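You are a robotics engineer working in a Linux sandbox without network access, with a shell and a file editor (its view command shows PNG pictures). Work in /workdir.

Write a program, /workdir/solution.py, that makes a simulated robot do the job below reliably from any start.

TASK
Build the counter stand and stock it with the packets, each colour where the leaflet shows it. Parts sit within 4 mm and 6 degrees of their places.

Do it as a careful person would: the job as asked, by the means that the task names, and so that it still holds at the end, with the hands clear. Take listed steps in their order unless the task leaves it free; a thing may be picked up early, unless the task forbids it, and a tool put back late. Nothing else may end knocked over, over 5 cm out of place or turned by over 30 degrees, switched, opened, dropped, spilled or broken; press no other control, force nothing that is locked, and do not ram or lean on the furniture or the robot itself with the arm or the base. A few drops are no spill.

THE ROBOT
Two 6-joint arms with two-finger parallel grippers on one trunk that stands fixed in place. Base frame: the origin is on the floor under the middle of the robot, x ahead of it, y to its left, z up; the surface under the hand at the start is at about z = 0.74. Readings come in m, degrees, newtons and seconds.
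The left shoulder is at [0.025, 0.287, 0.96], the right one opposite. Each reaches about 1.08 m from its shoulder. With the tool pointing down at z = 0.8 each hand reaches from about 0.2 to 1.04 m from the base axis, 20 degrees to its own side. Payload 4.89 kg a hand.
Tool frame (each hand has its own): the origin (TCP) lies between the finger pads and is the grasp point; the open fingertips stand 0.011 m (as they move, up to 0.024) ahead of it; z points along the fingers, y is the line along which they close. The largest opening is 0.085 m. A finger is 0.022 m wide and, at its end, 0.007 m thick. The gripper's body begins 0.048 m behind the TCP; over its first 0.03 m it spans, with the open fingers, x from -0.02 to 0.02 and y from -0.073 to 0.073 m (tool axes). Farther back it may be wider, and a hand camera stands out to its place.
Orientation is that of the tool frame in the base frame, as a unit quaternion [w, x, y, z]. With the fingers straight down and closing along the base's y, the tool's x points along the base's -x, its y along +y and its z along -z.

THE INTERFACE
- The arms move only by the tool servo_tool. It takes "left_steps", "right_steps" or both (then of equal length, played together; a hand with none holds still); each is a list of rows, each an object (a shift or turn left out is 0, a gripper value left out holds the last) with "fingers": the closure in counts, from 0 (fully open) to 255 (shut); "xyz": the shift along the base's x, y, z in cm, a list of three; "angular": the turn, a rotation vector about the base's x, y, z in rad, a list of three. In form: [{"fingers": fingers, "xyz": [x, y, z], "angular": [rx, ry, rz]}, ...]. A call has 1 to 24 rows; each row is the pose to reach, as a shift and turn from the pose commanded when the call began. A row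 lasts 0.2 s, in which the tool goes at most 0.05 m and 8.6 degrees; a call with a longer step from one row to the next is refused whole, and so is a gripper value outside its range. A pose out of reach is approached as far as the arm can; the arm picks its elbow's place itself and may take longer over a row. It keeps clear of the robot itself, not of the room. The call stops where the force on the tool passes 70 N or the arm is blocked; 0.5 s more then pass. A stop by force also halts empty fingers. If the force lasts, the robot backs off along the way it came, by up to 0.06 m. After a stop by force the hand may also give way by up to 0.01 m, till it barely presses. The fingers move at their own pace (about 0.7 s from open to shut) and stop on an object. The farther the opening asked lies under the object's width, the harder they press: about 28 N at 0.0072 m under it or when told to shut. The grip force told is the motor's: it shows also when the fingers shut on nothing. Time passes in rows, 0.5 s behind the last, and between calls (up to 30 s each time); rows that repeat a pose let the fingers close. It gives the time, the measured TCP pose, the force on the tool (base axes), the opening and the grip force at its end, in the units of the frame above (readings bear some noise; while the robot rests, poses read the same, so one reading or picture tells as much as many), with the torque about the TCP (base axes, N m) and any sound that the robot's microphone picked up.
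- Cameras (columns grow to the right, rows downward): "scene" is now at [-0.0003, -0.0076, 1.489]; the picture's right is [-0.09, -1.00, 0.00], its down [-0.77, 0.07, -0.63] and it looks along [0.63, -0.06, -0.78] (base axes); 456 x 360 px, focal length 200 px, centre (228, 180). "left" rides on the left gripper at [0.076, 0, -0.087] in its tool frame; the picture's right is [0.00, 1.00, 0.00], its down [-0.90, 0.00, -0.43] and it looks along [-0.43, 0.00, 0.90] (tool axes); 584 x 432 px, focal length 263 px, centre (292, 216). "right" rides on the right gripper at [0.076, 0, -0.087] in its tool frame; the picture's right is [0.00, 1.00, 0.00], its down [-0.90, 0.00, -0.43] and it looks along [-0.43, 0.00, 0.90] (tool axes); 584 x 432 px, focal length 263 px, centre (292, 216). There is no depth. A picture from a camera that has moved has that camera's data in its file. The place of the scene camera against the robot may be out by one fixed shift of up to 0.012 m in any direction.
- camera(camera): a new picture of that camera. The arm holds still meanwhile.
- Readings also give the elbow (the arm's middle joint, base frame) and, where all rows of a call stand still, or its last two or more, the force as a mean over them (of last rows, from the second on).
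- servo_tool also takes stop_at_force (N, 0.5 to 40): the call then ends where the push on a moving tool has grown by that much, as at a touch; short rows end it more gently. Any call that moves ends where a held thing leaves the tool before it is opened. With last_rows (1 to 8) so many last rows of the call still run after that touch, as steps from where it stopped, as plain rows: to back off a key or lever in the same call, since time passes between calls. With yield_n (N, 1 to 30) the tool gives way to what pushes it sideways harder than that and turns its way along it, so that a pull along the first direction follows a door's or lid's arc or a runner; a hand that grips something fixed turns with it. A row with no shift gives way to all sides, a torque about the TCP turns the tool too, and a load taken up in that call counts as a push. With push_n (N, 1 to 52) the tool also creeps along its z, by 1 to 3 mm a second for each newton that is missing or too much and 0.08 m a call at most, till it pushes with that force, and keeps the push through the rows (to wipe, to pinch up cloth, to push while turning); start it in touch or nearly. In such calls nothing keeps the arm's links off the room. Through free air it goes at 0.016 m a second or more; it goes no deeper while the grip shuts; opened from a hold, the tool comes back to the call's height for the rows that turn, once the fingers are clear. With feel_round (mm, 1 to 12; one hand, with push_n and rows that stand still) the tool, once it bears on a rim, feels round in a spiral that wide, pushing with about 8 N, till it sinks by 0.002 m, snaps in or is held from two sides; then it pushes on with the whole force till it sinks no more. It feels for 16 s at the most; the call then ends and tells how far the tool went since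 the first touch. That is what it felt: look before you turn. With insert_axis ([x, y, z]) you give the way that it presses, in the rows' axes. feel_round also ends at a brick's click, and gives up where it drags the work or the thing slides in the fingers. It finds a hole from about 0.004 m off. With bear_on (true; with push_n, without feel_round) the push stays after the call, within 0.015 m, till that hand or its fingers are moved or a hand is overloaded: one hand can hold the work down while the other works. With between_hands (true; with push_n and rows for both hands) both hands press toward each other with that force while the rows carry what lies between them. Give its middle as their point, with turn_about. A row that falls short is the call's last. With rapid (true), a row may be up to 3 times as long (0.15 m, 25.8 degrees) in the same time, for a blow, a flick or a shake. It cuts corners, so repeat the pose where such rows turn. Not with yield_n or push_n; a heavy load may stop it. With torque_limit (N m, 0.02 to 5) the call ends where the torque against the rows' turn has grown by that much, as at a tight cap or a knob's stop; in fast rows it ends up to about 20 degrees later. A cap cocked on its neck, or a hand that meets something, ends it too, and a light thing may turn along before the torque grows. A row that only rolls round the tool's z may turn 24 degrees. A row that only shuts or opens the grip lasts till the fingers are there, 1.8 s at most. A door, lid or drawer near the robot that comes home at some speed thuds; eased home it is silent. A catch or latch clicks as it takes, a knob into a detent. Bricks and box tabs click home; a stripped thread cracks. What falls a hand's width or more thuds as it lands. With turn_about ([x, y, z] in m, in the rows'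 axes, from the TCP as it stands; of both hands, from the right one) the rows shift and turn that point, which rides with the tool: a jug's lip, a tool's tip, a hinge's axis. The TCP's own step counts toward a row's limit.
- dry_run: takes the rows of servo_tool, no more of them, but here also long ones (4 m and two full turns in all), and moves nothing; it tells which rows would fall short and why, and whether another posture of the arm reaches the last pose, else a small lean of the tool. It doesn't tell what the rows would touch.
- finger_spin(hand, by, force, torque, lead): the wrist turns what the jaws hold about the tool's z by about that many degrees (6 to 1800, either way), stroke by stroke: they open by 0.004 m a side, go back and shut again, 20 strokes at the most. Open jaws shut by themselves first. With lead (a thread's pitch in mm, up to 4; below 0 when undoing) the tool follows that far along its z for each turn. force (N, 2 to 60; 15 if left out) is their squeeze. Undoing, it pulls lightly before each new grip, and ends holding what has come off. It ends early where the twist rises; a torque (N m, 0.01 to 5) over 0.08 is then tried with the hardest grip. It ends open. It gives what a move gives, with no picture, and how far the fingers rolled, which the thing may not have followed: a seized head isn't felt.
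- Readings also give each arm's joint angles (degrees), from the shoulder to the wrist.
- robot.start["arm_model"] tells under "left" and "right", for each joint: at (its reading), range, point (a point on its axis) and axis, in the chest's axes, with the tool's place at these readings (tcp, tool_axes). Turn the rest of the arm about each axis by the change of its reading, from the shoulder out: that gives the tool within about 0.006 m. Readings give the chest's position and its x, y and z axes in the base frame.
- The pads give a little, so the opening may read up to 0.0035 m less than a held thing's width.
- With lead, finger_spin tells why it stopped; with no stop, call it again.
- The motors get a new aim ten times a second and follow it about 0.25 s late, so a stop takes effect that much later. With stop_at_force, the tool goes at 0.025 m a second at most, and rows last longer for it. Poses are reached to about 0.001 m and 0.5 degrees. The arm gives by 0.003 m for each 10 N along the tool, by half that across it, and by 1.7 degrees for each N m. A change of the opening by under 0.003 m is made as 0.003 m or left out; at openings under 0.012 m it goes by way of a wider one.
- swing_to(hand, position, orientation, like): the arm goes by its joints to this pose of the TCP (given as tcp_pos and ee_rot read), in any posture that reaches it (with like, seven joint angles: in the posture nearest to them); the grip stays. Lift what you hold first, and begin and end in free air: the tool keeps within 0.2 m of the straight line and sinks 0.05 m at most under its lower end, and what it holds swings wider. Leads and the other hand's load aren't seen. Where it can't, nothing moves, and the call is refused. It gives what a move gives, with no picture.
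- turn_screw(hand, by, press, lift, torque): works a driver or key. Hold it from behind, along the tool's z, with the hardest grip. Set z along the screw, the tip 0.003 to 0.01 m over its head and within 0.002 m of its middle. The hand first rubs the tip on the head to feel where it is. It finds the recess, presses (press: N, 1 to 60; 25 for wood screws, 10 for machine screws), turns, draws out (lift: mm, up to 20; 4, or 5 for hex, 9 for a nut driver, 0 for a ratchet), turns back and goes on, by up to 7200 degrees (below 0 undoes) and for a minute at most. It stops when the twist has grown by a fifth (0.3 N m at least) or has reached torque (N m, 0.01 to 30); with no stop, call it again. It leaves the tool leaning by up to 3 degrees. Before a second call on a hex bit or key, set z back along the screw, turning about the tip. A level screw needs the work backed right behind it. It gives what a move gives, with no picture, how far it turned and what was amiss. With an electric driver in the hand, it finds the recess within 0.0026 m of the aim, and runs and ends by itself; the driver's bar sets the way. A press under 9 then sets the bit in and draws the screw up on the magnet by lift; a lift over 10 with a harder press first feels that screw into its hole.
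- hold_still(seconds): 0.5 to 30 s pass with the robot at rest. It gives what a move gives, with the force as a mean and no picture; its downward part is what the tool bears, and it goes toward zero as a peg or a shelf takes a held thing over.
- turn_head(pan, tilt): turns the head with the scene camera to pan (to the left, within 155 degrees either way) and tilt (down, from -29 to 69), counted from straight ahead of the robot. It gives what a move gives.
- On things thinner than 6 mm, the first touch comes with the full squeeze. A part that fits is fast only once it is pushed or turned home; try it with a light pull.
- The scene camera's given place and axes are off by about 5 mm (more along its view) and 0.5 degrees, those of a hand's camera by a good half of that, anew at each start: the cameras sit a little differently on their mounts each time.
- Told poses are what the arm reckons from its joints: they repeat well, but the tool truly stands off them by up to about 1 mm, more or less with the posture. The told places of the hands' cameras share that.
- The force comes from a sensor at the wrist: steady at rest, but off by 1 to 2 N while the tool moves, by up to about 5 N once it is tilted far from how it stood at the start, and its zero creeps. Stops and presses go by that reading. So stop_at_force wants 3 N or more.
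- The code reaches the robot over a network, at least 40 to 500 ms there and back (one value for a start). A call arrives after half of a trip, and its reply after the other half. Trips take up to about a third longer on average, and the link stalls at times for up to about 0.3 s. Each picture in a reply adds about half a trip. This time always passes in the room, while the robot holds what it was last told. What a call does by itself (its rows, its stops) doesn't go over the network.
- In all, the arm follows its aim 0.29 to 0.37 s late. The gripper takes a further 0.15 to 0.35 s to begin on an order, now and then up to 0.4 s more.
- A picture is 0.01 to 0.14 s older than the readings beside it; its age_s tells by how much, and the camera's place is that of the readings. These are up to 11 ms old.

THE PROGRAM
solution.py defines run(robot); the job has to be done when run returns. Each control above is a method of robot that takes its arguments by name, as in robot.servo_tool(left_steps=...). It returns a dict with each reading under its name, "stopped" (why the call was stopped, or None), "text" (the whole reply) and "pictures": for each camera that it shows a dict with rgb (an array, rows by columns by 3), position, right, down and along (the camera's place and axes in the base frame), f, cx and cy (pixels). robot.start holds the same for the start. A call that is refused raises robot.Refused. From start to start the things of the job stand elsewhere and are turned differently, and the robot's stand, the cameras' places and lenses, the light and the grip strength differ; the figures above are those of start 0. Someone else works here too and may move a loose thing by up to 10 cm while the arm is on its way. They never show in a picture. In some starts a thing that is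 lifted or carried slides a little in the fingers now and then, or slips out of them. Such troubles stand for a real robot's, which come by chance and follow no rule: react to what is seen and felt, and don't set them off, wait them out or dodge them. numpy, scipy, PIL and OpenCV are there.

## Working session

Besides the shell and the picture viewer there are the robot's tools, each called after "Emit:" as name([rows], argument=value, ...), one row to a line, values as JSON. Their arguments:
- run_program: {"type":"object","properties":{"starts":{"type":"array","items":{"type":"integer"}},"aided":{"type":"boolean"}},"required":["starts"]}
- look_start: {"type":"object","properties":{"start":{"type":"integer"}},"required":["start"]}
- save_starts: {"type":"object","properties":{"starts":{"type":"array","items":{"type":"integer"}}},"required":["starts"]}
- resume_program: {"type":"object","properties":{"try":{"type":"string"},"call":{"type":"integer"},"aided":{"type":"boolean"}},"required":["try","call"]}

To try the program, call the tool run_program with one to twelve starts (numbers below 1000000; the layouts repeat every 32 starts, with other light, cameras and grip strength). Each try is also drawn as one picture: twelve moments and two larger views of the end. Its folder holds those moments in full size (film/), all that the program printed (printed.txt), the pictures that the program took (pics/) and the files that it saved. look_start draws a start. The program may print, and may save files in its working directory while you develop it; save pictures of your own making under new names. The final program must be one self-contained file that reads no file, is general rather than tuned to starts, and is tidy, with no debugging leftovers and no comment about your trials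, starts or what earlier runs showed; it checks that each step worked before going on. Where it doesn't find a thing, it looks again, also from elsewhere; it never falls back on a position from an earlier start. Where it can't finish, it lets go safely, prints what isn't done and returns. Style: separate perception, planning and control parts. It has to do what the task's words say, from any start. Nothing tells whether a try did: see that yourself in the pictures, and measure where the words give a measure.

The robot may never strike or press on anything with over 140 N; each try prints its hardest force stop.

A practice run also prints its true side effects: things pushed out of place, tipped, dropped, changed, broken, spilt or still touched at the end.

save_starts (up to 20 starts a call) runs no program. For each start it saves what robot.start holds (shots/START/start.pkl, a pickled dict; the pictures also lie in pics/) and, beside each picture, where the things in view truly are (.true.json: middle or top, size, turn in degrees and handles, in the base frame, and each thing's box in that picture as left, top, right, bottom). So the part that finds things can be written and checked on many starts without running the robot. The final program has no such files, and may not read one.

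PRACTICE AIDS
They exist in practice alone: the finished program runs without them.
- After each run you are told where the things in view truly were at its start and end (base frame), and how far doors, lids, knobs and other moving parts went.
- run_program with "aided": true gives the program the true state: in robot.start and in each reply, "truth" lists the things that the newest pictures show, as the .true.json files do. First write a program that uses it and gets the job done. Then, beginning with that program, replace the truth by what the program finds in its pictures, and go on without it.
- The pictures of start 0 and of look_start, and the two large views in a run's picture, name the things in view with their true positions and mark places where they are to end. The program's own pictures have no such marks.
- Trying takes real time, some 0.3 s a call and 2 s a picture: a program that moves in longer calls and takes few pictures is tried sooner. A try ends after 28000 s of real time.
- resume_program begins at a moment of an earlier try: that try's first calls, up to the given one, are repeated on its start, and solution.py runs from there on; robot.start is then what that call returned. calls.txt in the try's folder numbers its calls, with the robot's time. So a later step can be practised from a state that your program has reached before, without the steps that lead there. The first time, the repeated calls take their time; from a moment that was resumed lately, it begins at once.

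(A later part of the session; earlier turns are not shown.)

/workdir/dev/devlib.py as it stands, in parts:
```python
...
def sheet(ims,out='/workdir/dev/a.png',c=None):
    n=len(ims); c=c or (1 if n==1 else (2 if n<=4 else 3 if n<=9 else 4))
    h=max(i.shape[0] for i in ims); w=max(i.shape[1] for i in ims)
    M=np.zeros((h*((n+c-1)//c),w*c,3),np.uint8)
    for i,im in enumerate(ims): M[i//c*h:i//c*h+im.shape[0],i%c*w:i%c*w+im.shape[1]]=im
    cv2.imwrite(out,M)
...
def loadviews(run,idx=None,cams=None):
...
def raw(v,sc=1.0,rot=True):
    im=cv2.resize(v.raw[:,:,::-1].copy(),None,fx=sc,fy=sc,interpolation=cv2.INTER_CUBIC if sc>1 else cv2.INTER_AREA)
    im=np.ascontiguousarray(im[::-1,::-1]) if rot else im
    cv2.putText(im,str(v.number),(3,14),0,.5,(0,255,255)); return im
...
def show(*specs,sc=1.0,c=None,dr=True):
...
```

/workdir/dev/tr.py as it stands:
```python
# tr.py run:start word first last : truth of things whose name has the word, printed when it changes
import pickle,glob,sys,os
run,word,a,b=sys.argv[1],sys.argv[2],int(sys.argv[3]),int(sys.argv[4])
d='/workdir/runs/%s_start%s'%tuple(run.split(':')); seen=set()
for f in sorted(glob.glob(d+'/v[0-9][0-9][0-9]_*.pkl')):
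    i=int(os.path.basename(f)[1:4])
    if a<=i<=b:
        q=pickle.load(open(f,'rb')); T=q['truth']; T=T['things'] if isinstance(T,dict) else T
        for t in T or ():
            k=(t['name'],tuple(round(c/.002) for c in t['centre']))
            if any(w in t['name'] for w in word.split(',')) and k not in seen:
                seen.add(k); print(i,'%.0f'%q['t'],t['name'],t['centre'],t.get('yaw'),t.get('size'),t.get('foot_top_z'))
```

```bash
cd /workdir/runs/030_start113; awk '$1+0>883 && $1+0<1050' log.txt | grep -v -E 'view|GOAL_FOR|CAN_SET|   side|  fit |   base|post  \(1[12]' | cut -c1-250 | awk 'NR<48 || NR>76' | head -75; cd /workdir/dev;  python3 tr.py 030:113 post 155 178 | cut -c1-200
```

```text
 883.9 #437   R 11 f 0  (529.2 -20.2 899.8 yaw -0.2 lean 16.9) d [-0.24 -0.2   0.17] F [-0.4  0.1 -0.9] w 85.1 g 0.2
 883.9 #438    wide [158, 159, 160] 1.5s post  (410.2 -16.6 744.8 yaw 87.4 lean 88.2) by [ 3.44 -0.61  0.01 -1.79 -2.66 -0.  ] seen 271 m 0.58
 883.9 #438        post  (541.8 -22.5 748.0 yaw -92.6 lean 88.0) by [ 0.15  0.93  0.14 -0.17  0.02 -0.  ] seen 266 m 0.56
 883.9 #438        post  (409.2 -16.4 744.6 yaw 87.3 lean 88.0) by [ 0.09 -0.18  0.   -0.26 -0.08  0.  ] seen 271 m 0.58
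 883.9 #438        post  (409.1 -16.5 745.4 yaw 87.3 lean 89.9) by [-0.06  0.01 -0.   -0.14  0.03 -0.  ] seen 271 m 0.58
 883.9 #438 TAKE 
 883.9 #438 PARK right
 889.4 #439   R 13 f None  (440.4 -410.0 1040.2 yaw -0.2 lean 0.2) d [ 0.4 -0.   0.2] F [ 0.6  0.3 -0.2] w 85.1 g 0.1
 893.9 #440   L 19 f 147  (513.1 -21.8 793.8 yaw -2.6 lean 34.6) d [-0.44 -0.38 -0.34] F [ 0.   1.9 -1.7] w 35.6 g 0.0
 893.9 #441        post  (409.1 -17.8 745.4 yaw 87.6 lean 89.9) by [-1.3  -0.   -0.    0.01  0.3   0.  ] seen 89 m 0.71
 895.3 #442   L 2 f None  (513.9 -21.5 794.0 yaw -2.5 lean 35.0) d [ 0.39  0.68 -0.12] F [-0.4  1.9 -1.8] w 36.0 g 0.0
 897.4 #443   L 7 f None {'stop_at_force': 5} (513.4 -22.5 767.4 yaw -2.5 lean 35.0) d [-0.1  -0.32  0.54] F [ 0.1  1.8 -1.8] M [-0.29, 0.18, 0.19] w 35.6 g 0.0
 898.9 #444   L 1 f 255  (513.7 -22.7 767.5 yaw -2.5 lean 35.1) d [ 0.2  -0.52  0.64] F [0.1 2.  1.4] w 11.6 g 35.4
 900.9 #445   L 6 f None  (513.5 -22.5 806.8 yaw -2.5 lean 35.1) d [-0.   -0.32 -0.06] F [ 0.1  1.8 -2.1] w 11.6 g 35.9
 900.9 #445 LINE_UP  
 900.9 #446    wide [162] 0.7s post left (74.0 0.8 76.7 yaw -89.7 lean 55.3) by [ 0.83  0.81 -0.    0.26 -0.52  0.  ] seen 65 m 0.77
 900.9 #446        post left (73.9 0.9 76.8 yaw -89.7 lean 55.2) by [ 0.1  -0.06 -0.   -0.07 -0.14  0.  ] seen 65 m 0.77
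 900.9 #446 WITHDRAW left
 900.9 #446 HALTING_HEIGHT  
 905.1 #447   L 12 f None  (627.9 12.2 1006.9 yaw -1.3 lean 0.7) d [-0.35 -0.37  0.06] F [-0.1  0.1 -0.2] w 11.6 g 35.3
 908.0 #448   L 11 f None  (815.8 69.2 986.3 yaw 0.3 lean 55.5) d [-0.14 -0.41 -0.15] F [-1.3 -2.7  1.2] w 11.6 g 35.7
 909.2 #449   L 2 f None  (815.8 69.2 986.4 yaw 0.3 lean 55.5) d [-0.14 -0.41 -0.05] F [-1.2 -2.8  1.2] w 11.6 g 35.8
 913.3 #450   R 17 f 0  (836.8 -38.2 959.3 yaw 89.8 lean 37.7) d [-0.12  0.26 -0.78] F [ 0.6 -1.9 -2.2] w 85.1 g 0.0
 913.3 #452    wide [163, 164] 1.5s post left (74.9 0.5 75.4 yaw -89.9 lean 55.6) by [ 0.5   1.66 -0.    0.37 -0.12  0.  ] seen 122 m 0.20
 913.3 #452        post left (75.0 0.5 75.3 yaw -89.9 lean 55.7) by [ 0.04  0.13  0.    0.18 -0.05 -0.  ] seen 125 m 0.20
 913.3 #452        shelf  (-15.0 0.7 48.1 yaw -179.9 lean 0.3) by [ 0.04  0.12 -0.02 -0.03 -0.01  0.09] seen 214 m 0.55
 913.3 #452        shelf  (61.8 -0.6 83.1 yaw 0.0 lean 0.1) by [-0.12  0.18  0.05 -0.01 -0.03  0.03] seen 358 m 0.29
 919.6 #453   L 17 f None  (816.5 69.7 896.3 yaw 0.0 lean 55.5) d [0.36 0.11 0.41] F [-1.2 -2.2  1.1] w 11.6 g 35.5
 919.6 #455    wide [165, 166] 1.5s post left (111.0 -0.4 44.4 yaw -89.9 lean 75.0) by [ -0.35  45.86 -12.38  19.28  -0.15  -0.03] seen 56 m 0.27
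 919.6 #455        post left (110.9 -0.5 44.9 yaw -90.0 lean 74.8) by [-0.15 -0.52  0.   -0.24  0.1  -0.  ] seen 54 m 0.28
 919.6 #455        shelf  (-15.1 0.6 48.1 yaw -179.9 lean 0.2) by [ 0.03  0.09  0.    0.01 -0.02 -0.04] seen 214 m 0.50
 919.6 #455        shelf  (61.8 -0.8 83.2 yaw 0.0 lean 0.1) by [ 0.07 -0.18  0.19  0.03 -0.01 -0.  ] seen 600 m 0.36
 919.6 #455   !! goal_for Setback('the post has slid too far in the fingers')
 919.6 #455   !! line_up Setback('the post has slid too far in the fingers')
 919.6 #455   !! fill Setback('the post has slid too far in the fingers')
 919.6 #455 PRINT left post: the post has slid too far in the fingers
 919.6 #455 RECOVER
 919.6 #455 PARK right
 925.9 #456   R 17 f None  (439.5 -410.0 1040.2 yaw 0.1 lean 0.2) d [-0.5 -0.   0.2] F [ 1.   0.1 -0.1] w 85.1 g 0.0
 925.9 #456 WITHDRAW left
 928.9 #457   L 11 f None  (816.3 69.4 986.4 yaw 0.0 lean 55.5) d [ 0.02 -0.24  0.35] F [-1.1 -2.6  0.7] w 11.6 g 35.0
 928.9 #457 FILL left post
 928.9 #457 GRIP_SERVES left post
 928.9 #457 LINE_UP  
 928.9 #458    wide [167] 0.8s post left (74.1 0.3 76.5 yaw -89.9 lean 55.3) by [ 0.33  1.03 -0.    0.32 -0.1  -0.  ] seen 65 m 0.40
 928.9 #458        post left (74.2 0.4 76.4 yaw -89.9 lean 55.5) by [ 0.06  0.18 -0.    0.2  -0.06  0.  ] seen 65 m 0.40
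 928.9 #458 WITHDRAW left
 952.4 #470        shelf  (-15.1 0.7 48.3 yaw -179.9 lean 0.2) by [ 0.02  0.02  0.16 -0.01 -0.03 -0.03] seen 410 m 0.42
 952.4 #470        shelf  (61.6 -0.6 83.2 yaw 0.1 lean 0.1) by [-0.24  0.1  -0.21  0.   -0.   -0.05] seen 644 m 0.21
 958.6 #471   L 17 f None  (825.9 90.1 895.0 yaw -60.1 lean 57.4) d [0.12 0.46 0.36] F [-1.3 -0.7 -0.8] w 11.6 g 35.9
 958.6 #473    wide [173, 174] 1.4s post left (75.0 0.2 75.2 yaw -90.0 lean 57.4) by [ 0.18  0.01 -0.    0.23 -0.03  0.  ] seen 132 m 0.22
 958.6 #473        post left (75.1 0.2 75.0 yaw -90.0 lean 57.4) by [ 0.    0.26  0.   -0.02 -0.02 -0.  ] seen 128 m 0.22
 958.6 #473        shelf  (-15.1 0.6 48.4 yaw -179.9 lean 0.2) by [-0.02  0.07  0.09 -0.   -0.01 -0.  ] seen 325 m 0.30
 958.6 #473        shelf  (61.5 -0.6 83.2 yaw 0.1 lean 0.1) by [-0.11 -0.04  0.06  0.02  0.03 -0.02] seen 644 m 0.33
 961.9 #474   L 2 f None  (825.0 87.9 895.1 yaw -60.2 lean 57.4) d [-0.34 -0.59  0.07] F [-1.  -0.4 -0.7] w 11.6 g 36.4
 961.9 #474 SET_IN  
 964.3 #475   L 23 f None {'stop_at_force': 4} (824.8 89.7 886.8 yaw -60.2 lean 57.4) d [-0.54  1.21 31.77] F [-1.1 -0.1  0.5] M [-0.06, -0.12, 0.21] w 11.6 g 36.3 stopped in row 9 (left hand): the force on the tool changed by as much as was asked; t
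 965.4 #476   L 2 f None  (825.3 86.8 889.6 yaw -59.7 lean 57.3) d [ 0.86 -1.69 -0.2 ] F [-1.  -0.3 -0.8] w 11.6 g 36.1
 967.2 #477   L 21 f None {'stop_at_force': 4} (825.3 87.7 888.0 yaw -59.6 lean 57.4) d [ 0.86 -0.79 32.97] F [-1.1 -0.1 -0.1] M [-0.1, -0.14, 0.21] w 11.6 g 35.9 stopped in row 6 (left hand): the force on the tool changed by as much as was asked; th
 968.4 #478   L 2 f None  (825.2 87.8 890.8 yaw -60.2 lean 57.3) d [-0.14  0.21 -0.2 ] F [-1.2 -0.4 -0.8] w 11.6 g 35.9
 970.2 #479   L 21 f None {'stop_at_force': 4} (825.2 88.1 887.8 yaw -60.2 lean 57.3) d [-0.14  0.51 32.77] F [-1.2 -0.2  0. ] M [-0.03, -0.13, 0.24] w 11.6 g 35.5 stopped in row 6 (left hand): the force on the tool changed by as much as was asked; t
 971.3 #480   L 2 f None  (825.0 88.7 890.9 yaw -60.0 lean 57.8) d [-0.34 -0.69  0.1 ] F [-1.1 -0.6 -1. ] w 11.6 g 35.9
 973.4 #481   L 21 f None {'stop_at_force': 4} (824.7 89.7 887.1 yaw -60.0 lean 57.7) d [-0.64  0.31 32.07] F [-1.1  0.   0.3] M [-0.03, -0.11, 0.2] w 11.6 g 36.0 stopped in row 7 (left hand): the force on the tool changed by as much as was asked; th
 974.5 #482   L 2 f None  (826.5 87.4 890.2 yaw -60.2 lean 57.3) d [ 0.26 -1.09  0.1 ] F [-1.4 -0.4 -0.8] w 11.6 g 35.6
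 976.3 #483   L 21 f None {'stop_at_force': 4} (826.5 87.7 888.2 yaw -60.2 lean 57.4) d [ 0.26 -0.79 33.17] F [-1.  -0.3  0.4] M [-0.05, -0.09, 0.19] w 11.6 g 35.7 stopped in row 5 (left hand): the force on the tool changed by as much as was asked; t
 977.4 #484   L 2 f None  (824.2 87.9 891.1 yaw -60.2 lean 57.3) d [-0.24  0.31 -0.1 ] F [-1.1 -0.4 -0.8] w 11.6 g 36.0
 979.3 #485   L 21 f None {'stop_at_force': 4} (824.4 88.4 887.2 yaw -60.2 lean 57.3) d [-0.04  0.81 32.17] F [-1.  -0.1  0.2] M [-0.03, -0.14, 0.23] w 11.6 g 36.0 stopped in row 7 (left hand): the force on the tool changed by as much as was asked; t
 980.5 #486   L 2 f None  (824.2 87.9 890.2 yaw -60.0 lean 57.7) d [-0.24 -1.49  0.  ] F [-1.1 -0.6 -0.7] w 11.6 g 35.8
 982.4 #487   L 21 f None {'stop_at_force': 4} (824.2 88.6 887.6 yaw -60.2 lean 57.6) d [-0.24 -0.79 32.57] F [-1.3 -0.4  0.4] M [0.0, -0.12, 0.24] w 11.6 g 36.0 stopped in row 6 (left hand): the force on the tool changed by as much as was asked; the
 983.5 #488   L 2 f None  (826.9 87.0 890.8 yaw -60.0 lean 57.6) d [ 0.66 -0.59  0.2 ] F [-1.3 -0.4 -0.7] w 11.6 g 35.6
 985.3 #489   L 21 f None {'stop_at_force': 4} (826.8 87.2 888.6 yaw -60.0 lean 57.6) d [ 0.56 -0.39 33.57] F [-1.  -0.4  0.9] M [-0.03, -0.07, 0.21] w 11.6 g 35.9 stopped in row 6 (left hand): the force on the tool changed by as much as was asked; t
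 986.4 #490   L 2 f None  (826.2 89.3 891.6 yaw -60.2 lean 57.3) d [-0.04 -0.09  0.  ] F [-1.1 -0.6 -1. ] w 11.6 g 35.9
 988.7 #491   L 22 f None {'stop_at_force': 4} (825.9 89.9 886.4 yaw -60.2 lean 57.3) d [-0.34  0.51 31.37] F [-1.3 -0.3 -0.4] M [-0.04, -0.09, 0.21] w 11.6 g 36.3 stopped in row 8 (left hand): the force on the tool changed by as much as was asked; t
 989.8 #492   L 2 f None  (823.8 87.8 889.5 yaw -60.2 lean 57.3) d [ 0.26 -0.69  0.1 ] F [-1.  -0.2 -1. ] w 11.6 g 35.8
 991.7 #493   L 21 f None {'stop_at_force': 4} (824.0 89.2 886.6 yaw -59.7 lean 57.7) d [ 0.46  0.71 31.57] F [-0.6  1.   0.7] M [0.04, -0.18, 0.23] w 11.6 g 35.9 stopped in row 6 (left hand): the force on the tool changed by as much as was asked; th
155 858 sign post [0.475, -0.02, 0.786] 90.0 [0.012, 0.012, 0.133] [0.778, 0.795]
155 858 sign post [0.836, -0.101, 0.82] 105.0 [0.012, 0.012, 0.133] [0.754, 0.887]
156 860 sign post [0.475, -0.02, 0.777] 90.0 [0.012, 0.012, 0.133] [0.768, 0.785]
158 877 sign post [0.476, -0.02, 0.747] 87.0 [0.012, 0.012, 0.133] [0.738, 0.757]
162 901 sign post [0.473, -0.02, 0.788] 86.0 [0.012, 0.012, 0.133] [0.778, 0.797]
163 913 sign post [0.835, 0.069, 0.946] 46.0 [0.012, 0.012, 0.133] [0.879, 1.013]
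165 920 sign post [0.836, 0.07, 0.856] 46.0 [0.012, 0.012, 0.133] [0.789, 0.923]
168 937 sign post [0.835, 0.07, 0.945] 16.0 [0.012, 0.012, 0.133] [0.878, 1.012]
171 952 sign post [0.836, 0.073, 0.945] -14.0 [0.012, 0.012, 0.133] [0.878, 1.011]
173 959 sign post [0.836, 0.072, 0.855] -14.0 [0.012, 0.012, 0.133] [0.788, 0.922]
175 1033 sign post [0.836, 0.073, 0.868] -14.0 [0.012, 0.012, 0.133] [0.801, 0.934]
176 1046 sign post [0.603, 0.009, 0.752] -117.0 [0.012, 0.012, 0.133] [0.74, 0.763]
176 1046 sign post [0.553, -0.119, 0.82] 136.0 [0.012, 0.012, 0.133] [0.754, 0.887]
```

```bash
cd /workdir/runs/030_start113; awk '$1+0>1022 && $1+0<1050' log.txt | grep -v -E 'view|GOAL_FOR|CAN_SET|   side|  fit |   base|post  \(1[12]' | cut -c1-210 | head -40; cd /workdir/dev; sed -n '70,120p' devlib.py | cut -c1-220; python3 - <<'E'
exec(open('/workdir/dev/devlib.py').read())
show(('030:113',[162,163,164,165,166,174]),sc=1.0,c=3)
E
```

```text
1023.8 #513   L 20 f None {'stop_at_force': 4} (827.3 87.6 887.6 yaw -59.8 lean 57.3) d [ 0.16  0.01 32.57] F [-1.2 -0.4  0.3] M [-0.06, -0.1, 0.2] w 11.6 g 35.5 stopped in row 6 (left hand): the force on the t
1024.9 #514   L 2 f None  (827.5 89.8 890.3 yaw -60.3 lean 57.2) d [ 0.36  0.41 -0.3 ] F [-0.9 -0.6 -0.9] w 11.6 g 35.2
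1026.9 #515   L 21 f None {'stop_at_force': 4} (827.0 89.5 887.7 yaw -60.4 lean 57.2) d [-0.14  0.11 32.67] F [-1.4 -0.8  0.8] M [-0.04, -0.1, 0.23] w 11.6 g 35.5 stopped in row 7 (left hand): the force on the 
1026.9 #515   !! set_in Setback('it missed its seat')
1026.9 #515   !! fill Setback('it missed its seat')
1026.9 #515 PRINT left post: it missed its seat
1026.9 #515 RECOVER
1026.9 #515 PARK right
1031.0 #516   R 17 f None  (440.9 -409.7 1040.1 yaw -0.3 lean 0.2) d [0.9 0.3 0.1] F [ 0.3  0.1 -0.3] w 85.1 g 0.1
1031.0 #516 WITHDRAW left
1032.6 #517   L 4 f None  (827.2 89.7 907.4 yaw -60.3 lean 57.2) d [ 0.2  0.2 -0.3] F [-0.8 -0.5 -0.7] w 11.6 g 35.6
1032.6 #517 SET_DOWN 
1032.6 #517 LINE_UP  
1032.6 #518    wide [175] 0.7s post left (-18.4 -0.0 88.9 yaw -90.0 lean 8.4) by [ -0.02 -62.12  68.63 -46.59  -0.     0.  ] seen 10 m 0.10
1032.6 #518        post left (-18.4 -0.0 88.9 yaw -90.0 lean 8.4) by [-0.02 -0.08  0.    0.01 -0.    0.  ] seen 11 m 0.09
1032.6 #518        shelf  (-15.0 0.5 48.6 yaw -179.9 lean 0.2) by [-0.09  0.1   0.19  0.06  0.02  0.01] seen 107 m 0.38
1032.6 #518        shelf  (61.5 -0.5 83.2 yaw 0.0 lean 0.0) by [ 0.01  0.05  0.    0.01  0.04 -0.04] seen 407 m 0.42
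1032.6 #518 WITHDRAW left
1032.6 #518   !! goal_for Setback('the post has slid too far in the fingers')
1032.6 #518   !! line_up Setback('the post has slid too far in the fingers')
1032.6 #518   !! set_down Setback('the post has slid too far in the fingers')
1032.6 #518 WITHDRAW left
1037.7 #519   L 16 f None  (459.7 11.1 860.2 yaw -60.4 lean 57.4) d [0.83 0.6  1.03] F [2.5 2.2 5.4] w 11.6 g 35.4
1038.8 #520   L 23 f None {'stop_at_force': 4} (459.8 11.2 860.2 yaw -60.3 lean 57.6) d [ 0.6   0.46 69.62] F [0.9 1.2 1.8] M [0.0, -0.11, 0.22] w 11.6 g 35.4 stopped in row 2 (left hand): the force on the tool
1040.1 #521   L 1 f 147  (458.7 9.9 860.2 yaw -60.0 lean 57.3) d [-1.1 -1.3  0. ] F [-1.  -0.5 -0.6] w 36.3 g 0.1
1042.7 #522   L 9 f None  (458.3 9.9 979.7 yaw -60.0 lean 57.2) d [-0.93 -0.97 -0.64] F [-1.2 -0.9 -0.8] w 36.3 g 0.1
1042.7 #522 REVIEW
1042.7 #522 CHECK_STAND
1042.7 #522 PARK right
1043.8 #523   R 2 f None  (440.7 -409.7 1040.3 yaw -0.3 lean 0.3) d [0.7 0.3 0.3] F [ 0.8  0.2 -0.3] w 85.1 g 0.1
1046.0 #524   L 7 f 0  (653.2 57.1 982.4 yaw -44.9 lean 27.9) d [-0.56 -0.39  0.02] F [-0.5 -0.9  0.6] w 85.1 g 0.1 heard: thud
1048.9 #526   L 10 f 0  (722.3 -16.9 1011.7 yaw -0.2 lean 1.9) d [-0.66 -0.78  0.24] F [0.2 0.5 0.5] w 85.1 g 0.0
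1048.9 #527 PARK left
    d=glob.glob('/workdir/runs/%03d_*'%run)[0] if isinstance(run,int) else (run if '/' in run else '/workdir/runs/%s_start%s'%tuple(run.split(':')))
    cams=cams or {'left':Camera('left'),'right':Camera('right')}; out={}
    for f in sorted(glob.glob(d+'/v[0-9][0-9][0-9]_*.pkl')):
        i=int(os.path.basename(f)[1:4])
        if idx is not None and i not in idx: continue
        q=pickle.load(open(f,'rb')); v=View(cams[q['name']],q['p'],q.get('tools') or {q['name']:q['tool']},q['opening'],q.get('other',())); v.truth=q['truth']; v.number=i; v.raw=q['p']['rgb']; v.error=q['error']; v.q=q; 
        cams[q['name']].error=q['error']
    return out,cams
def bodies_at(v):
    out=[]
    for d in v.q['bodies']:
        sh=d['shape'][0]; sh=globals()[sh] if isinstance(sh,str) else {p.name:p for p in PACKETS}.get(d.get('colour')) or next((h for h in HOLDERS.values() if h.blocks.shape==np.shape(sh) and np.allclose(h.blocks,sh)),No
        b=Body(sh,d['pose'],out[0] if d['parent'] else None,d['holder']); b.place=d['place']; b.colour=d.get('colour'); out.append(b)
    return out
def raw(v,sc=1.0,rot=True):
    im=cv2.resize(v.raw[:,:,::-1].copy(),None,fx=sc,fy=sc,interpolation=cv2.INTER_CUBIC if sc>1 else cv2.INTER_AREA)
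    im=np.ascontiguousarray(im[::-1,::-1]) if rot else im
    cv2.putText(im,str(v.number),(3,14),0,.5,(0,255,255)); return im
def truth_bodies(things):
    out={k:[] for k in ('base','side','shelf','post','header','packet')}
    for t in {(t['name'],tuple(t['centre'])):t for t in things}.values():
        n=t['name']; c=t['centre']; z=t.get('foot_top_z',[0.744])[0]
        if n=='stand base': out.setdefault('base',[]).append(Body(BASE,upright(c[0],c[1],0.74,t['yaw']+90)))
        if n=='stepped side': out.setdefault('side',[]).append(Body(SIDE,upright(c[0],c[1],z,t['yaw']+90)))
        if n=='pocket shelf': out.setdefault('shelf',[]).append(Body(SHELF,upright(c[0],c[1],z,t['yaw']+90)))
        if n=='sign post': out.setdefault('post',[]).append(Body(POST,upright(c[0],c[1],z,0)))
        if n=='header sign': out.setdefault('header',[]).append(Body(HEADER,upright(c[0],c[1],z,t['yaw']+90)))
        if n=='shop packet': out.setdefault('packet',[]).append(t)
    return out
def start_truth(s):
    return [t for c in ('scene','left','right') for t in json.load(open(f'/workdir/shots/{s%32}/pics/000_{c}.true.json'))['things']]
class FakeRobot:
    def __init__(s,n): s.start=pickle.load(open(f'/workdir/shots/{n%32}/start.pkl','rb'))
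def world_at(run,i):
    """scene and crew as they were at view i"""
    V,cams=loadviews(run,[i]); v=V[i]; B=bodies_at(v)
    scene=Scene(); crew=Crew(FakeRobot(int(run.split(':')[1])),scene); scene.corner=v.q['corner']; scene.base=B[0]
    byname={p.name:p for p in ASSEMBLY}
    for b in B[1:]:
        if b.shape.tint is None:
            scene.fixtures.append(b)
            if b.shape is LEAFLET: scene.leaflet=b
            if b.shape is PACKET_TRAY: scene.packet_tray=b
        elif b.place:
            pl=byname.get(b.place) or next(p for p in pockets([[b.shape]*3]*3) if p.name==b.place)
            scene.mounted[pl]=b
        else: scene.loose.append(b)
    for h in crew.hands:
        T=v.q['tools'][h.name]; x,y,z,w=Rotation.from_matrix(T[:3,:3]).as_quat()
        h.readings[h.name+'_tcp_pos']=T[:3,3].tolist(); h.readings[h.name+'_ee_rot']=[w,x,y,z]; h.aim=T
        h.load=next((b for b in scene.loose if b.holder==h.name),None)
```

View /workdir/dev/a.png

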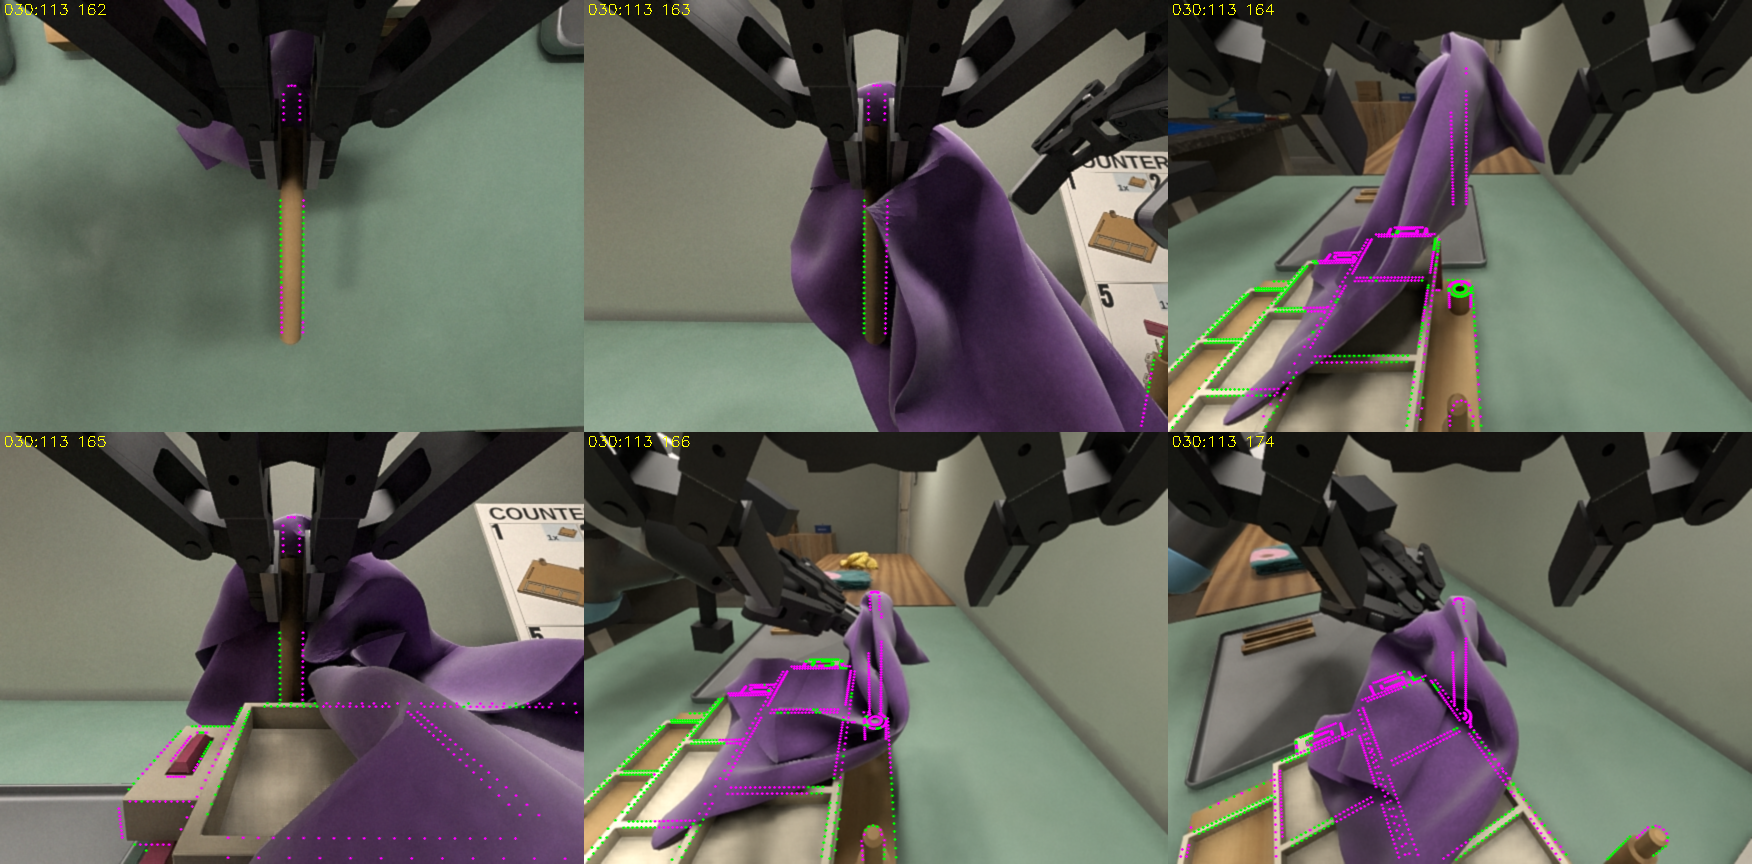

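```bash
cd /workdir/runs/030_start111; cat printed.txt; awk '$1+0>1400 && $1+0<1560' log.txt | grep -v -E 'GOAL_FOR|CAN_SET|   side|  fit |   base|post  \(1[12]|  shelf| f 0 ' | cut -c1-210 | head -50; cd /workdir/dev; python3 tr.py 030:111 header 0 400 | cut -c1-200
```

```text
290 right post: the post slipped out of the left hand
664 upper shelf: it does not sit right
966 left post: the post slipped out of the left hand
1421 header: the header slipped out of the right hand
1484 header: the fingers can't get at the header
1492 header: the fingers can't get at the header
1621 Not done: header, packets
1402.6 #699    view 261 right
1405.2 #701    view 262 right
1405.2 #701    wide [261, 262] 0.0s header  (805.8 -315.4 743.5 yaw 0.1 lean 0.4) by [ 0.63 -0.3  -0.22 -0.02 -0.37  0.03] seen 182 m 0.95
1405.2 #701        header  (805.6 -315.4 743.7 yaw 0.1 lean 0.0) by [-0.04 -0.02 -0.02 -0.01 -0.04  0.01] seen 182 m 0.94
1405.2 #701 TAKE 
1409.8 #702   R 18 f 147  (805.2 -315.3 845.7 yaw 89.8 lean 0.3) d [-0.3   0.05  0.07] F [-0.2  0.7  0.4] w 36.0 g 0.0
1409.8 #703    view 263 right
1409.8 #703        header  (804.9 -315.4 743.7 yaw 0.0 lean 0.0) by [-0.68  0.   -0.   -0.01 -0.01 -0.04] seen 74 m 1.00
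1411.1 #704   R 2 f None  (805.2 -315.4 845.7 yaw 89.8 lean 0.3) d [ 0.39 -0.06  0.08] F [-0.1  0.8  0.5] w 36.0 g 0.1
1414.2 #705   R 12 f None {'stop_at_force': 5} (805.3 -315.5 791.6 yaw 89.8 lean 0.3) d [ 0.45 -0.16  0.27] F [-0.5  0.7  0.9] M [-0.08, -0.08, -0.01] w 36.0 g 0.1
1415.8 #706   R 1 f 255  (805.3 -315.3 791.4 yaw 89.9 lean 0.4) d [0.45 0.04 0.07] F [-0.8  0.8  1.1] w 14.1 g 37.2
1417.7 #707   R 6 f None  (804.7 -315.2 831.5 yaw 89.8 lean 0.4) d [-0.15  0.14  0.17] F [ 0.   0.9 -1.1] w 14.1 g 37.5
1417.7 #707 LINE_UP  
1417.7 #708    view 264 right
1417.7 #708    wide [264] 0.0s header right (0.0 0.1 47.9 yaw 89.8 lean 0.4) by [-0.09 -0.   -0.24 -0.38 -0.09  0.18] seen 25 m 1.00
1417.7 #708        header right (0.0 0.1 47.9 yaw 89.8 lean 0.4) by [-0.01 -0.   -0.02 -0.02 -0.01  0.02] seen 25 m 1.00
1417.7 #708 WITHDRAW right
1417.7 #708 HALTING_HEIGHT  
1421.1 #709   R 16 f None  (791.9 -140.0 1006.0 yaw 89.8 lean 0.2) d [   8.43 -114.77   32.69] F [-0.5  0.6  0.2] w 0.0 g 30.9 heard: thud stopped in row 11 (right hand): the held thing left the tool; the comma
1421.1 #709   !! line_up Setback('the header slipped out of the right hand')
1421.1 #709   !! fill Setback('the header slipped out of the right hand')
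1421.1 #709 PRINT header: the header slipped out of the right hand
1421.1 #709 RECOVER
1421.1 #709 PARK left
1422.2 #710   L 2 f None  (440.2 559.7 1040.0 yaw 0.0 lean 0.2) d [ 0.2 -0.3  0. ] F [ 0.9 -0.3  0.2] w 36.5 g 0.0
1422.2 #710 WITHDRAW right
1422.2 #710 SEEK header
1424.0 #712    view 265 right
1427.5 #714    view 266 right
1430.6 #716    view 267 right
1433.9 #718    view 268 right
1433.9 #718 IDENTIFY header  
1433.9 #718    find header [265, 266, 267, 268] 0.9s [('(813.2 -225.0 749.5 yaw 179.2 lean 19.7)', np.float64(0.56)), ('(818.4 -224.6 781.8 yaw 0.8 lean 8.2)', np.float64(0.53)), ('(793.5 -257.3 802.9 yaw 177.1
1433.9 #718 EXAMINE header
1439.8 #720    view 269 right
1442.4 #722    view 270 right
1444.8 #724    view 271 right
1444.8 #724    wide [269, 270, 271] 2.2s header  (817.4 -222.4 745.1 yaw 179.3 lean 19.9) by [ -0.02  -2.61 -12.13  -0.57   0.14   0.04] seen 316 m 0.34
1444.8 #724 EXAMINE header
1449.2 #726    view 272 right
1451.3 #728    view 273 right
1453.4 #730    view 274 right
1453.4 #730    wide [272, 273, 274] 2.2s header  (845.7 -222.5 784.3 yaw 0.0 lean 5.3) by [-26.78   1.94  -5.98   2.03  -2.32   0.84] seen 248 m 0.66
1453.4 #730        header  (840.8 -221.3 723.9 yaw 179.8 lean 5.1) by [-0.59 -0.04 -0.6   0.24  0.18 -0.2 ] seen 246 m 0.68
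1453.4 #730        header  (840.9 -221.3 723.9 yaw 179.8 lean 5.1) by [-0.05 -0.03  0.01  0.05  0.01 -0.05] seen 248 m 0.69
1453.4 #730 REVIEW
1453.4 #730 CHECK_STAND
1453.4 #730 PARK right
1459.4 #731   R 14 f None  (439.7 -395.1 1039.8 yaw 0.2 lean 0.2) d [-0.3 -0.1 -0.2] F [0.2 0.9 0.4] w 85.1 g 0.1
1463.5 #733    view 275 left
0 2 header sign [0.805, -0.315, 0.774] -90.0 [0.22, 0.014, 0.06] [0.744, 0.804]
264 1418 header sign [0.805, -0.315, 0.814] -90.0 [0.22, 0.014, 0.06] [0.784, 0.844]
265 1424 header sign [0.825, -0.222, 0.77] -91.0 [0.22, 0.014, 0.06] [0.753, 0.787]
```

```bash
cd /workdir/dev; sed -n '1,281p' p2_shapes.py | grep -n -E -A14 '^(HEADER|POST|HOLDERS|RESTS|LEAFLET|PACKET_TRAY|ROOM) ' | cut -c1-150 | head -90; grep -n -A42 'def fit_widely' p3_fit.py; grep -n -A12 'def play_in_grip' p*.py
```

```text
199:POST = Shape("post", WOOD, rods=[(0, 0, 6, 0, 115), (0, 0, 4, 115, 132)], rings=[(0, 0, 132, 3, 1)], period=0)
200:HEADER = Shape("header", CRIMSON, [block(-7, 7, -110, 110, 0, 60)], period=180)
201-PACKETS = (Packet("green", GREEN, (-1, 1, 0)), PalePacket("white", WHITE, (0.3, 0.4, 0.3)),
202-           Packet("pink", PINK, (0.7, -0.7, 0)))
203-
204-
205-def resting(shape, axis, *angles):
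206-    """The shape's poses after these turns, resting on z = 0 with its middle over the origin."""
207-    poses = [turn(axis, angle) @ shift(*-shape.middle) for angle in angles]
208-    return [moved(pose, z=-apply(pose, shape.skin)[:, 2].min()) for pose in poses]
209-
210-
211-def look_alikes(shape):
212-    """The turns about its middle after which the shape is easily mistaken for itself."""
213-    turns = {BASE: [turn("z", angle) for angle in (90, 180, 270)]}
214-    turns |= dict.fromkeys((SHELF, POST, HEADER), [turn("x", 180)])
--
218:RESTS = {shape: resting(shape, "x", 0) for shape in (SHELF, *PACKETS)} | {
219-    SIDE: resting(SIDE, "x", 90, -90), POST: resting(POST, "x", 90),
220-    HEADER: resting(HEADER, "y", 0, 90, -90) + resting(HEADER, "x", 90, -90)}
221-
222-
223-def tray_shape(x, y):
224-    rims = [block(s * x, s * (x - 6), -y, y, 0, 14) for s in (-1, 1)]
225-    rims += [block(-x, x, s * y, s * (y - 6), 0, 14) for s in (-1, 1)]
226-    return Shape("tray", solids=[block(-x, x, -y, y, 0, 3.5)] + rims)
227-
228-
229-TRAY_FLOOR = TABLE + 0.0037
230-PARTS_TRAY, PACKET_TRAY = tray_shape(154, 162), tray_shape(158, 134)
231:HOLDERS = {SIDE: Shape("rack", solids=[block(-57, 57, 4 * s, 10 * s, 0, 11) for s in (-1, 1)]),
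232-           POST: Shape("holder", solids=[block(-13, 13, -13, 13, 0, 22)]),
233-           HEADER: Shape("holder", solids=[block(8 * s, 17 * s, -118, 118, 0, 10) for s in (-1, 1)])}
234:LEAFLET = Shape("leaflet", solids=[block(0, 120, -220, 220, 0, 305)])
235-UNKNOWN = Shape("things not yet seen", solids=[block(0, 800, 0, 1230, 0, 145), block(640, 800, 0, 600, 0, 280)])
236:ROOM = Shape("room", solids=[block(-30, 830, -30, 2200, -200, 0), block(790, 1000, -200, 2200, 0, 1200),
237-                             block(-400, 1000, -200, 10, 0, 1200)])
238-TRUNK = Shape("trunk", solids=[block(-300, 180, -600, 600, 0, 820), block(-20, 140, -500, 500, 820, 1030)])
239-
240-
241-@dataclass(frozen=True, eq=False)
242-class Place:
243-    """Where a part belongs on the base, how far it is slid down into its seat, and onto which parts."""
244-    name: str
245-    shape: Shape
246-    pose: np.ndarray
247-    depth: float
248-    supports: tuple = ()
249-
250-    def seats(self):
320:def fit_widely(body, play, views, others, **options):
321-    """Fits one body; if much of it meets no edge, again from scattered guesses, and keeps the best.
322-
323-    The guesses for a held body are slid along the pads and swung about the grasp point.
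324-    """
325-    def outcome(pose):
326-        body.pose = pose
327-        fit({body: play}, views, others, **options)
328-        return body.merit, body.pose, body.seen, body.matched
329-
330-    start, scatter = body.pose, np.random.default_rng(0).normal(size=(40, 6))
331-    best = outcome(start)
332-    if body.seen > 20 and body.matched < 0.8:
333-        swings = body.holder is not None and body.shape not in PACKETS
334-        guesses = twist(sigmas(10, 0, 10, 0, 15) * scatter) @ start if swings else start @ twist(2 * play * scatter)
335-        rival = max(map(outcome, guesses), key=lambda result: result[0])
336-        if rival[0] > best[0] + 0.12 * best[2]:
337-            best = rival
338-    _, body.pose, body.seen, body.matched = best
339-
340-
341-def play_in_grip(body):
342-    """The sigmas of a held body: it may slide along the pads and turn about the closing axis."""
343-    closing = np.abs(body.pose[1, :3]) > 0.7
344-    slide = np.where(closing, 0.6, (5, 5, 1) if body.shape in (POST, *PACKETS) else 5)
345-    return sigmas(*slide, *np.where(closing, 5, 0.6) * (body.shape not in PACKETS))
346-
347-
348-def play_at_rest(body):
349-    """The sigmas of a body that has been measured where it lies: it may be a little off sideways."""
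350-    vertical = np.abs(body.pose[2, :3]) > 0.7
351-    return sigmas(*np.where(vertical, 0.1, 2), *np.where(vertical, 1, 0.2) * (body.shape not in PACKETS))
352-
353-
354-def play_in_seat(body):
355-    """The sigmas of a body that has just been let go in its place."""
356-    if body.shape in PACKETS:
357-        return sigmas(3, 3, 3)
358-    return sigmas(1, 1, 1.5, 1, 1, 1 if body.shape.period else 0)
p3_fit.py:341:def play_in_grip(body):
p3_fit.py-342-    """The sigmas of a held body: it may slide along the pads and turn about the closing axis."""
p3_fit.py-343-    closing = np.abs(body.pose[1, :3]) > 0.7
p3_fit.py-344-    slide = np.where(closing, 0.6, (5, 5, 1) if body.shape in (POST, *PACKETS) else 5)
p3_fit.py-345-    return sigmas(*slide, *np.where(closing, 5, 0.6) * (body.shape not in PACKETS))
p3_fit.py-346-
p3_fit.py-347-
p3_fit.py-348-def play_at_rest(body):
p3_fit.py-349-    """The sigmas of a body that has been measured where it lies: it may be a little off sideways."""
p3_fit.py-350-    vertical = np.abs(body.pose[2, :3]) > 0.7
p3_fit.py-351-    return sigmas(*np.where(vertical, 0.1, 2), *np.where(vertical, 1, 0.2) * (body.shape not in PACKETS))
p3_fit.py-352-
p3_fit.py-353-
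```

```bash
cd /workdir/dev; python3 - <<'E'
exec(open('/workdir/dev/devlib.py').read())
V,c=loadviews('030:111',[265,266,267,268,272,274])
sheet([raw(v,0.9) for v in V.values()],c=3)
E
```

```text
(no output)
```

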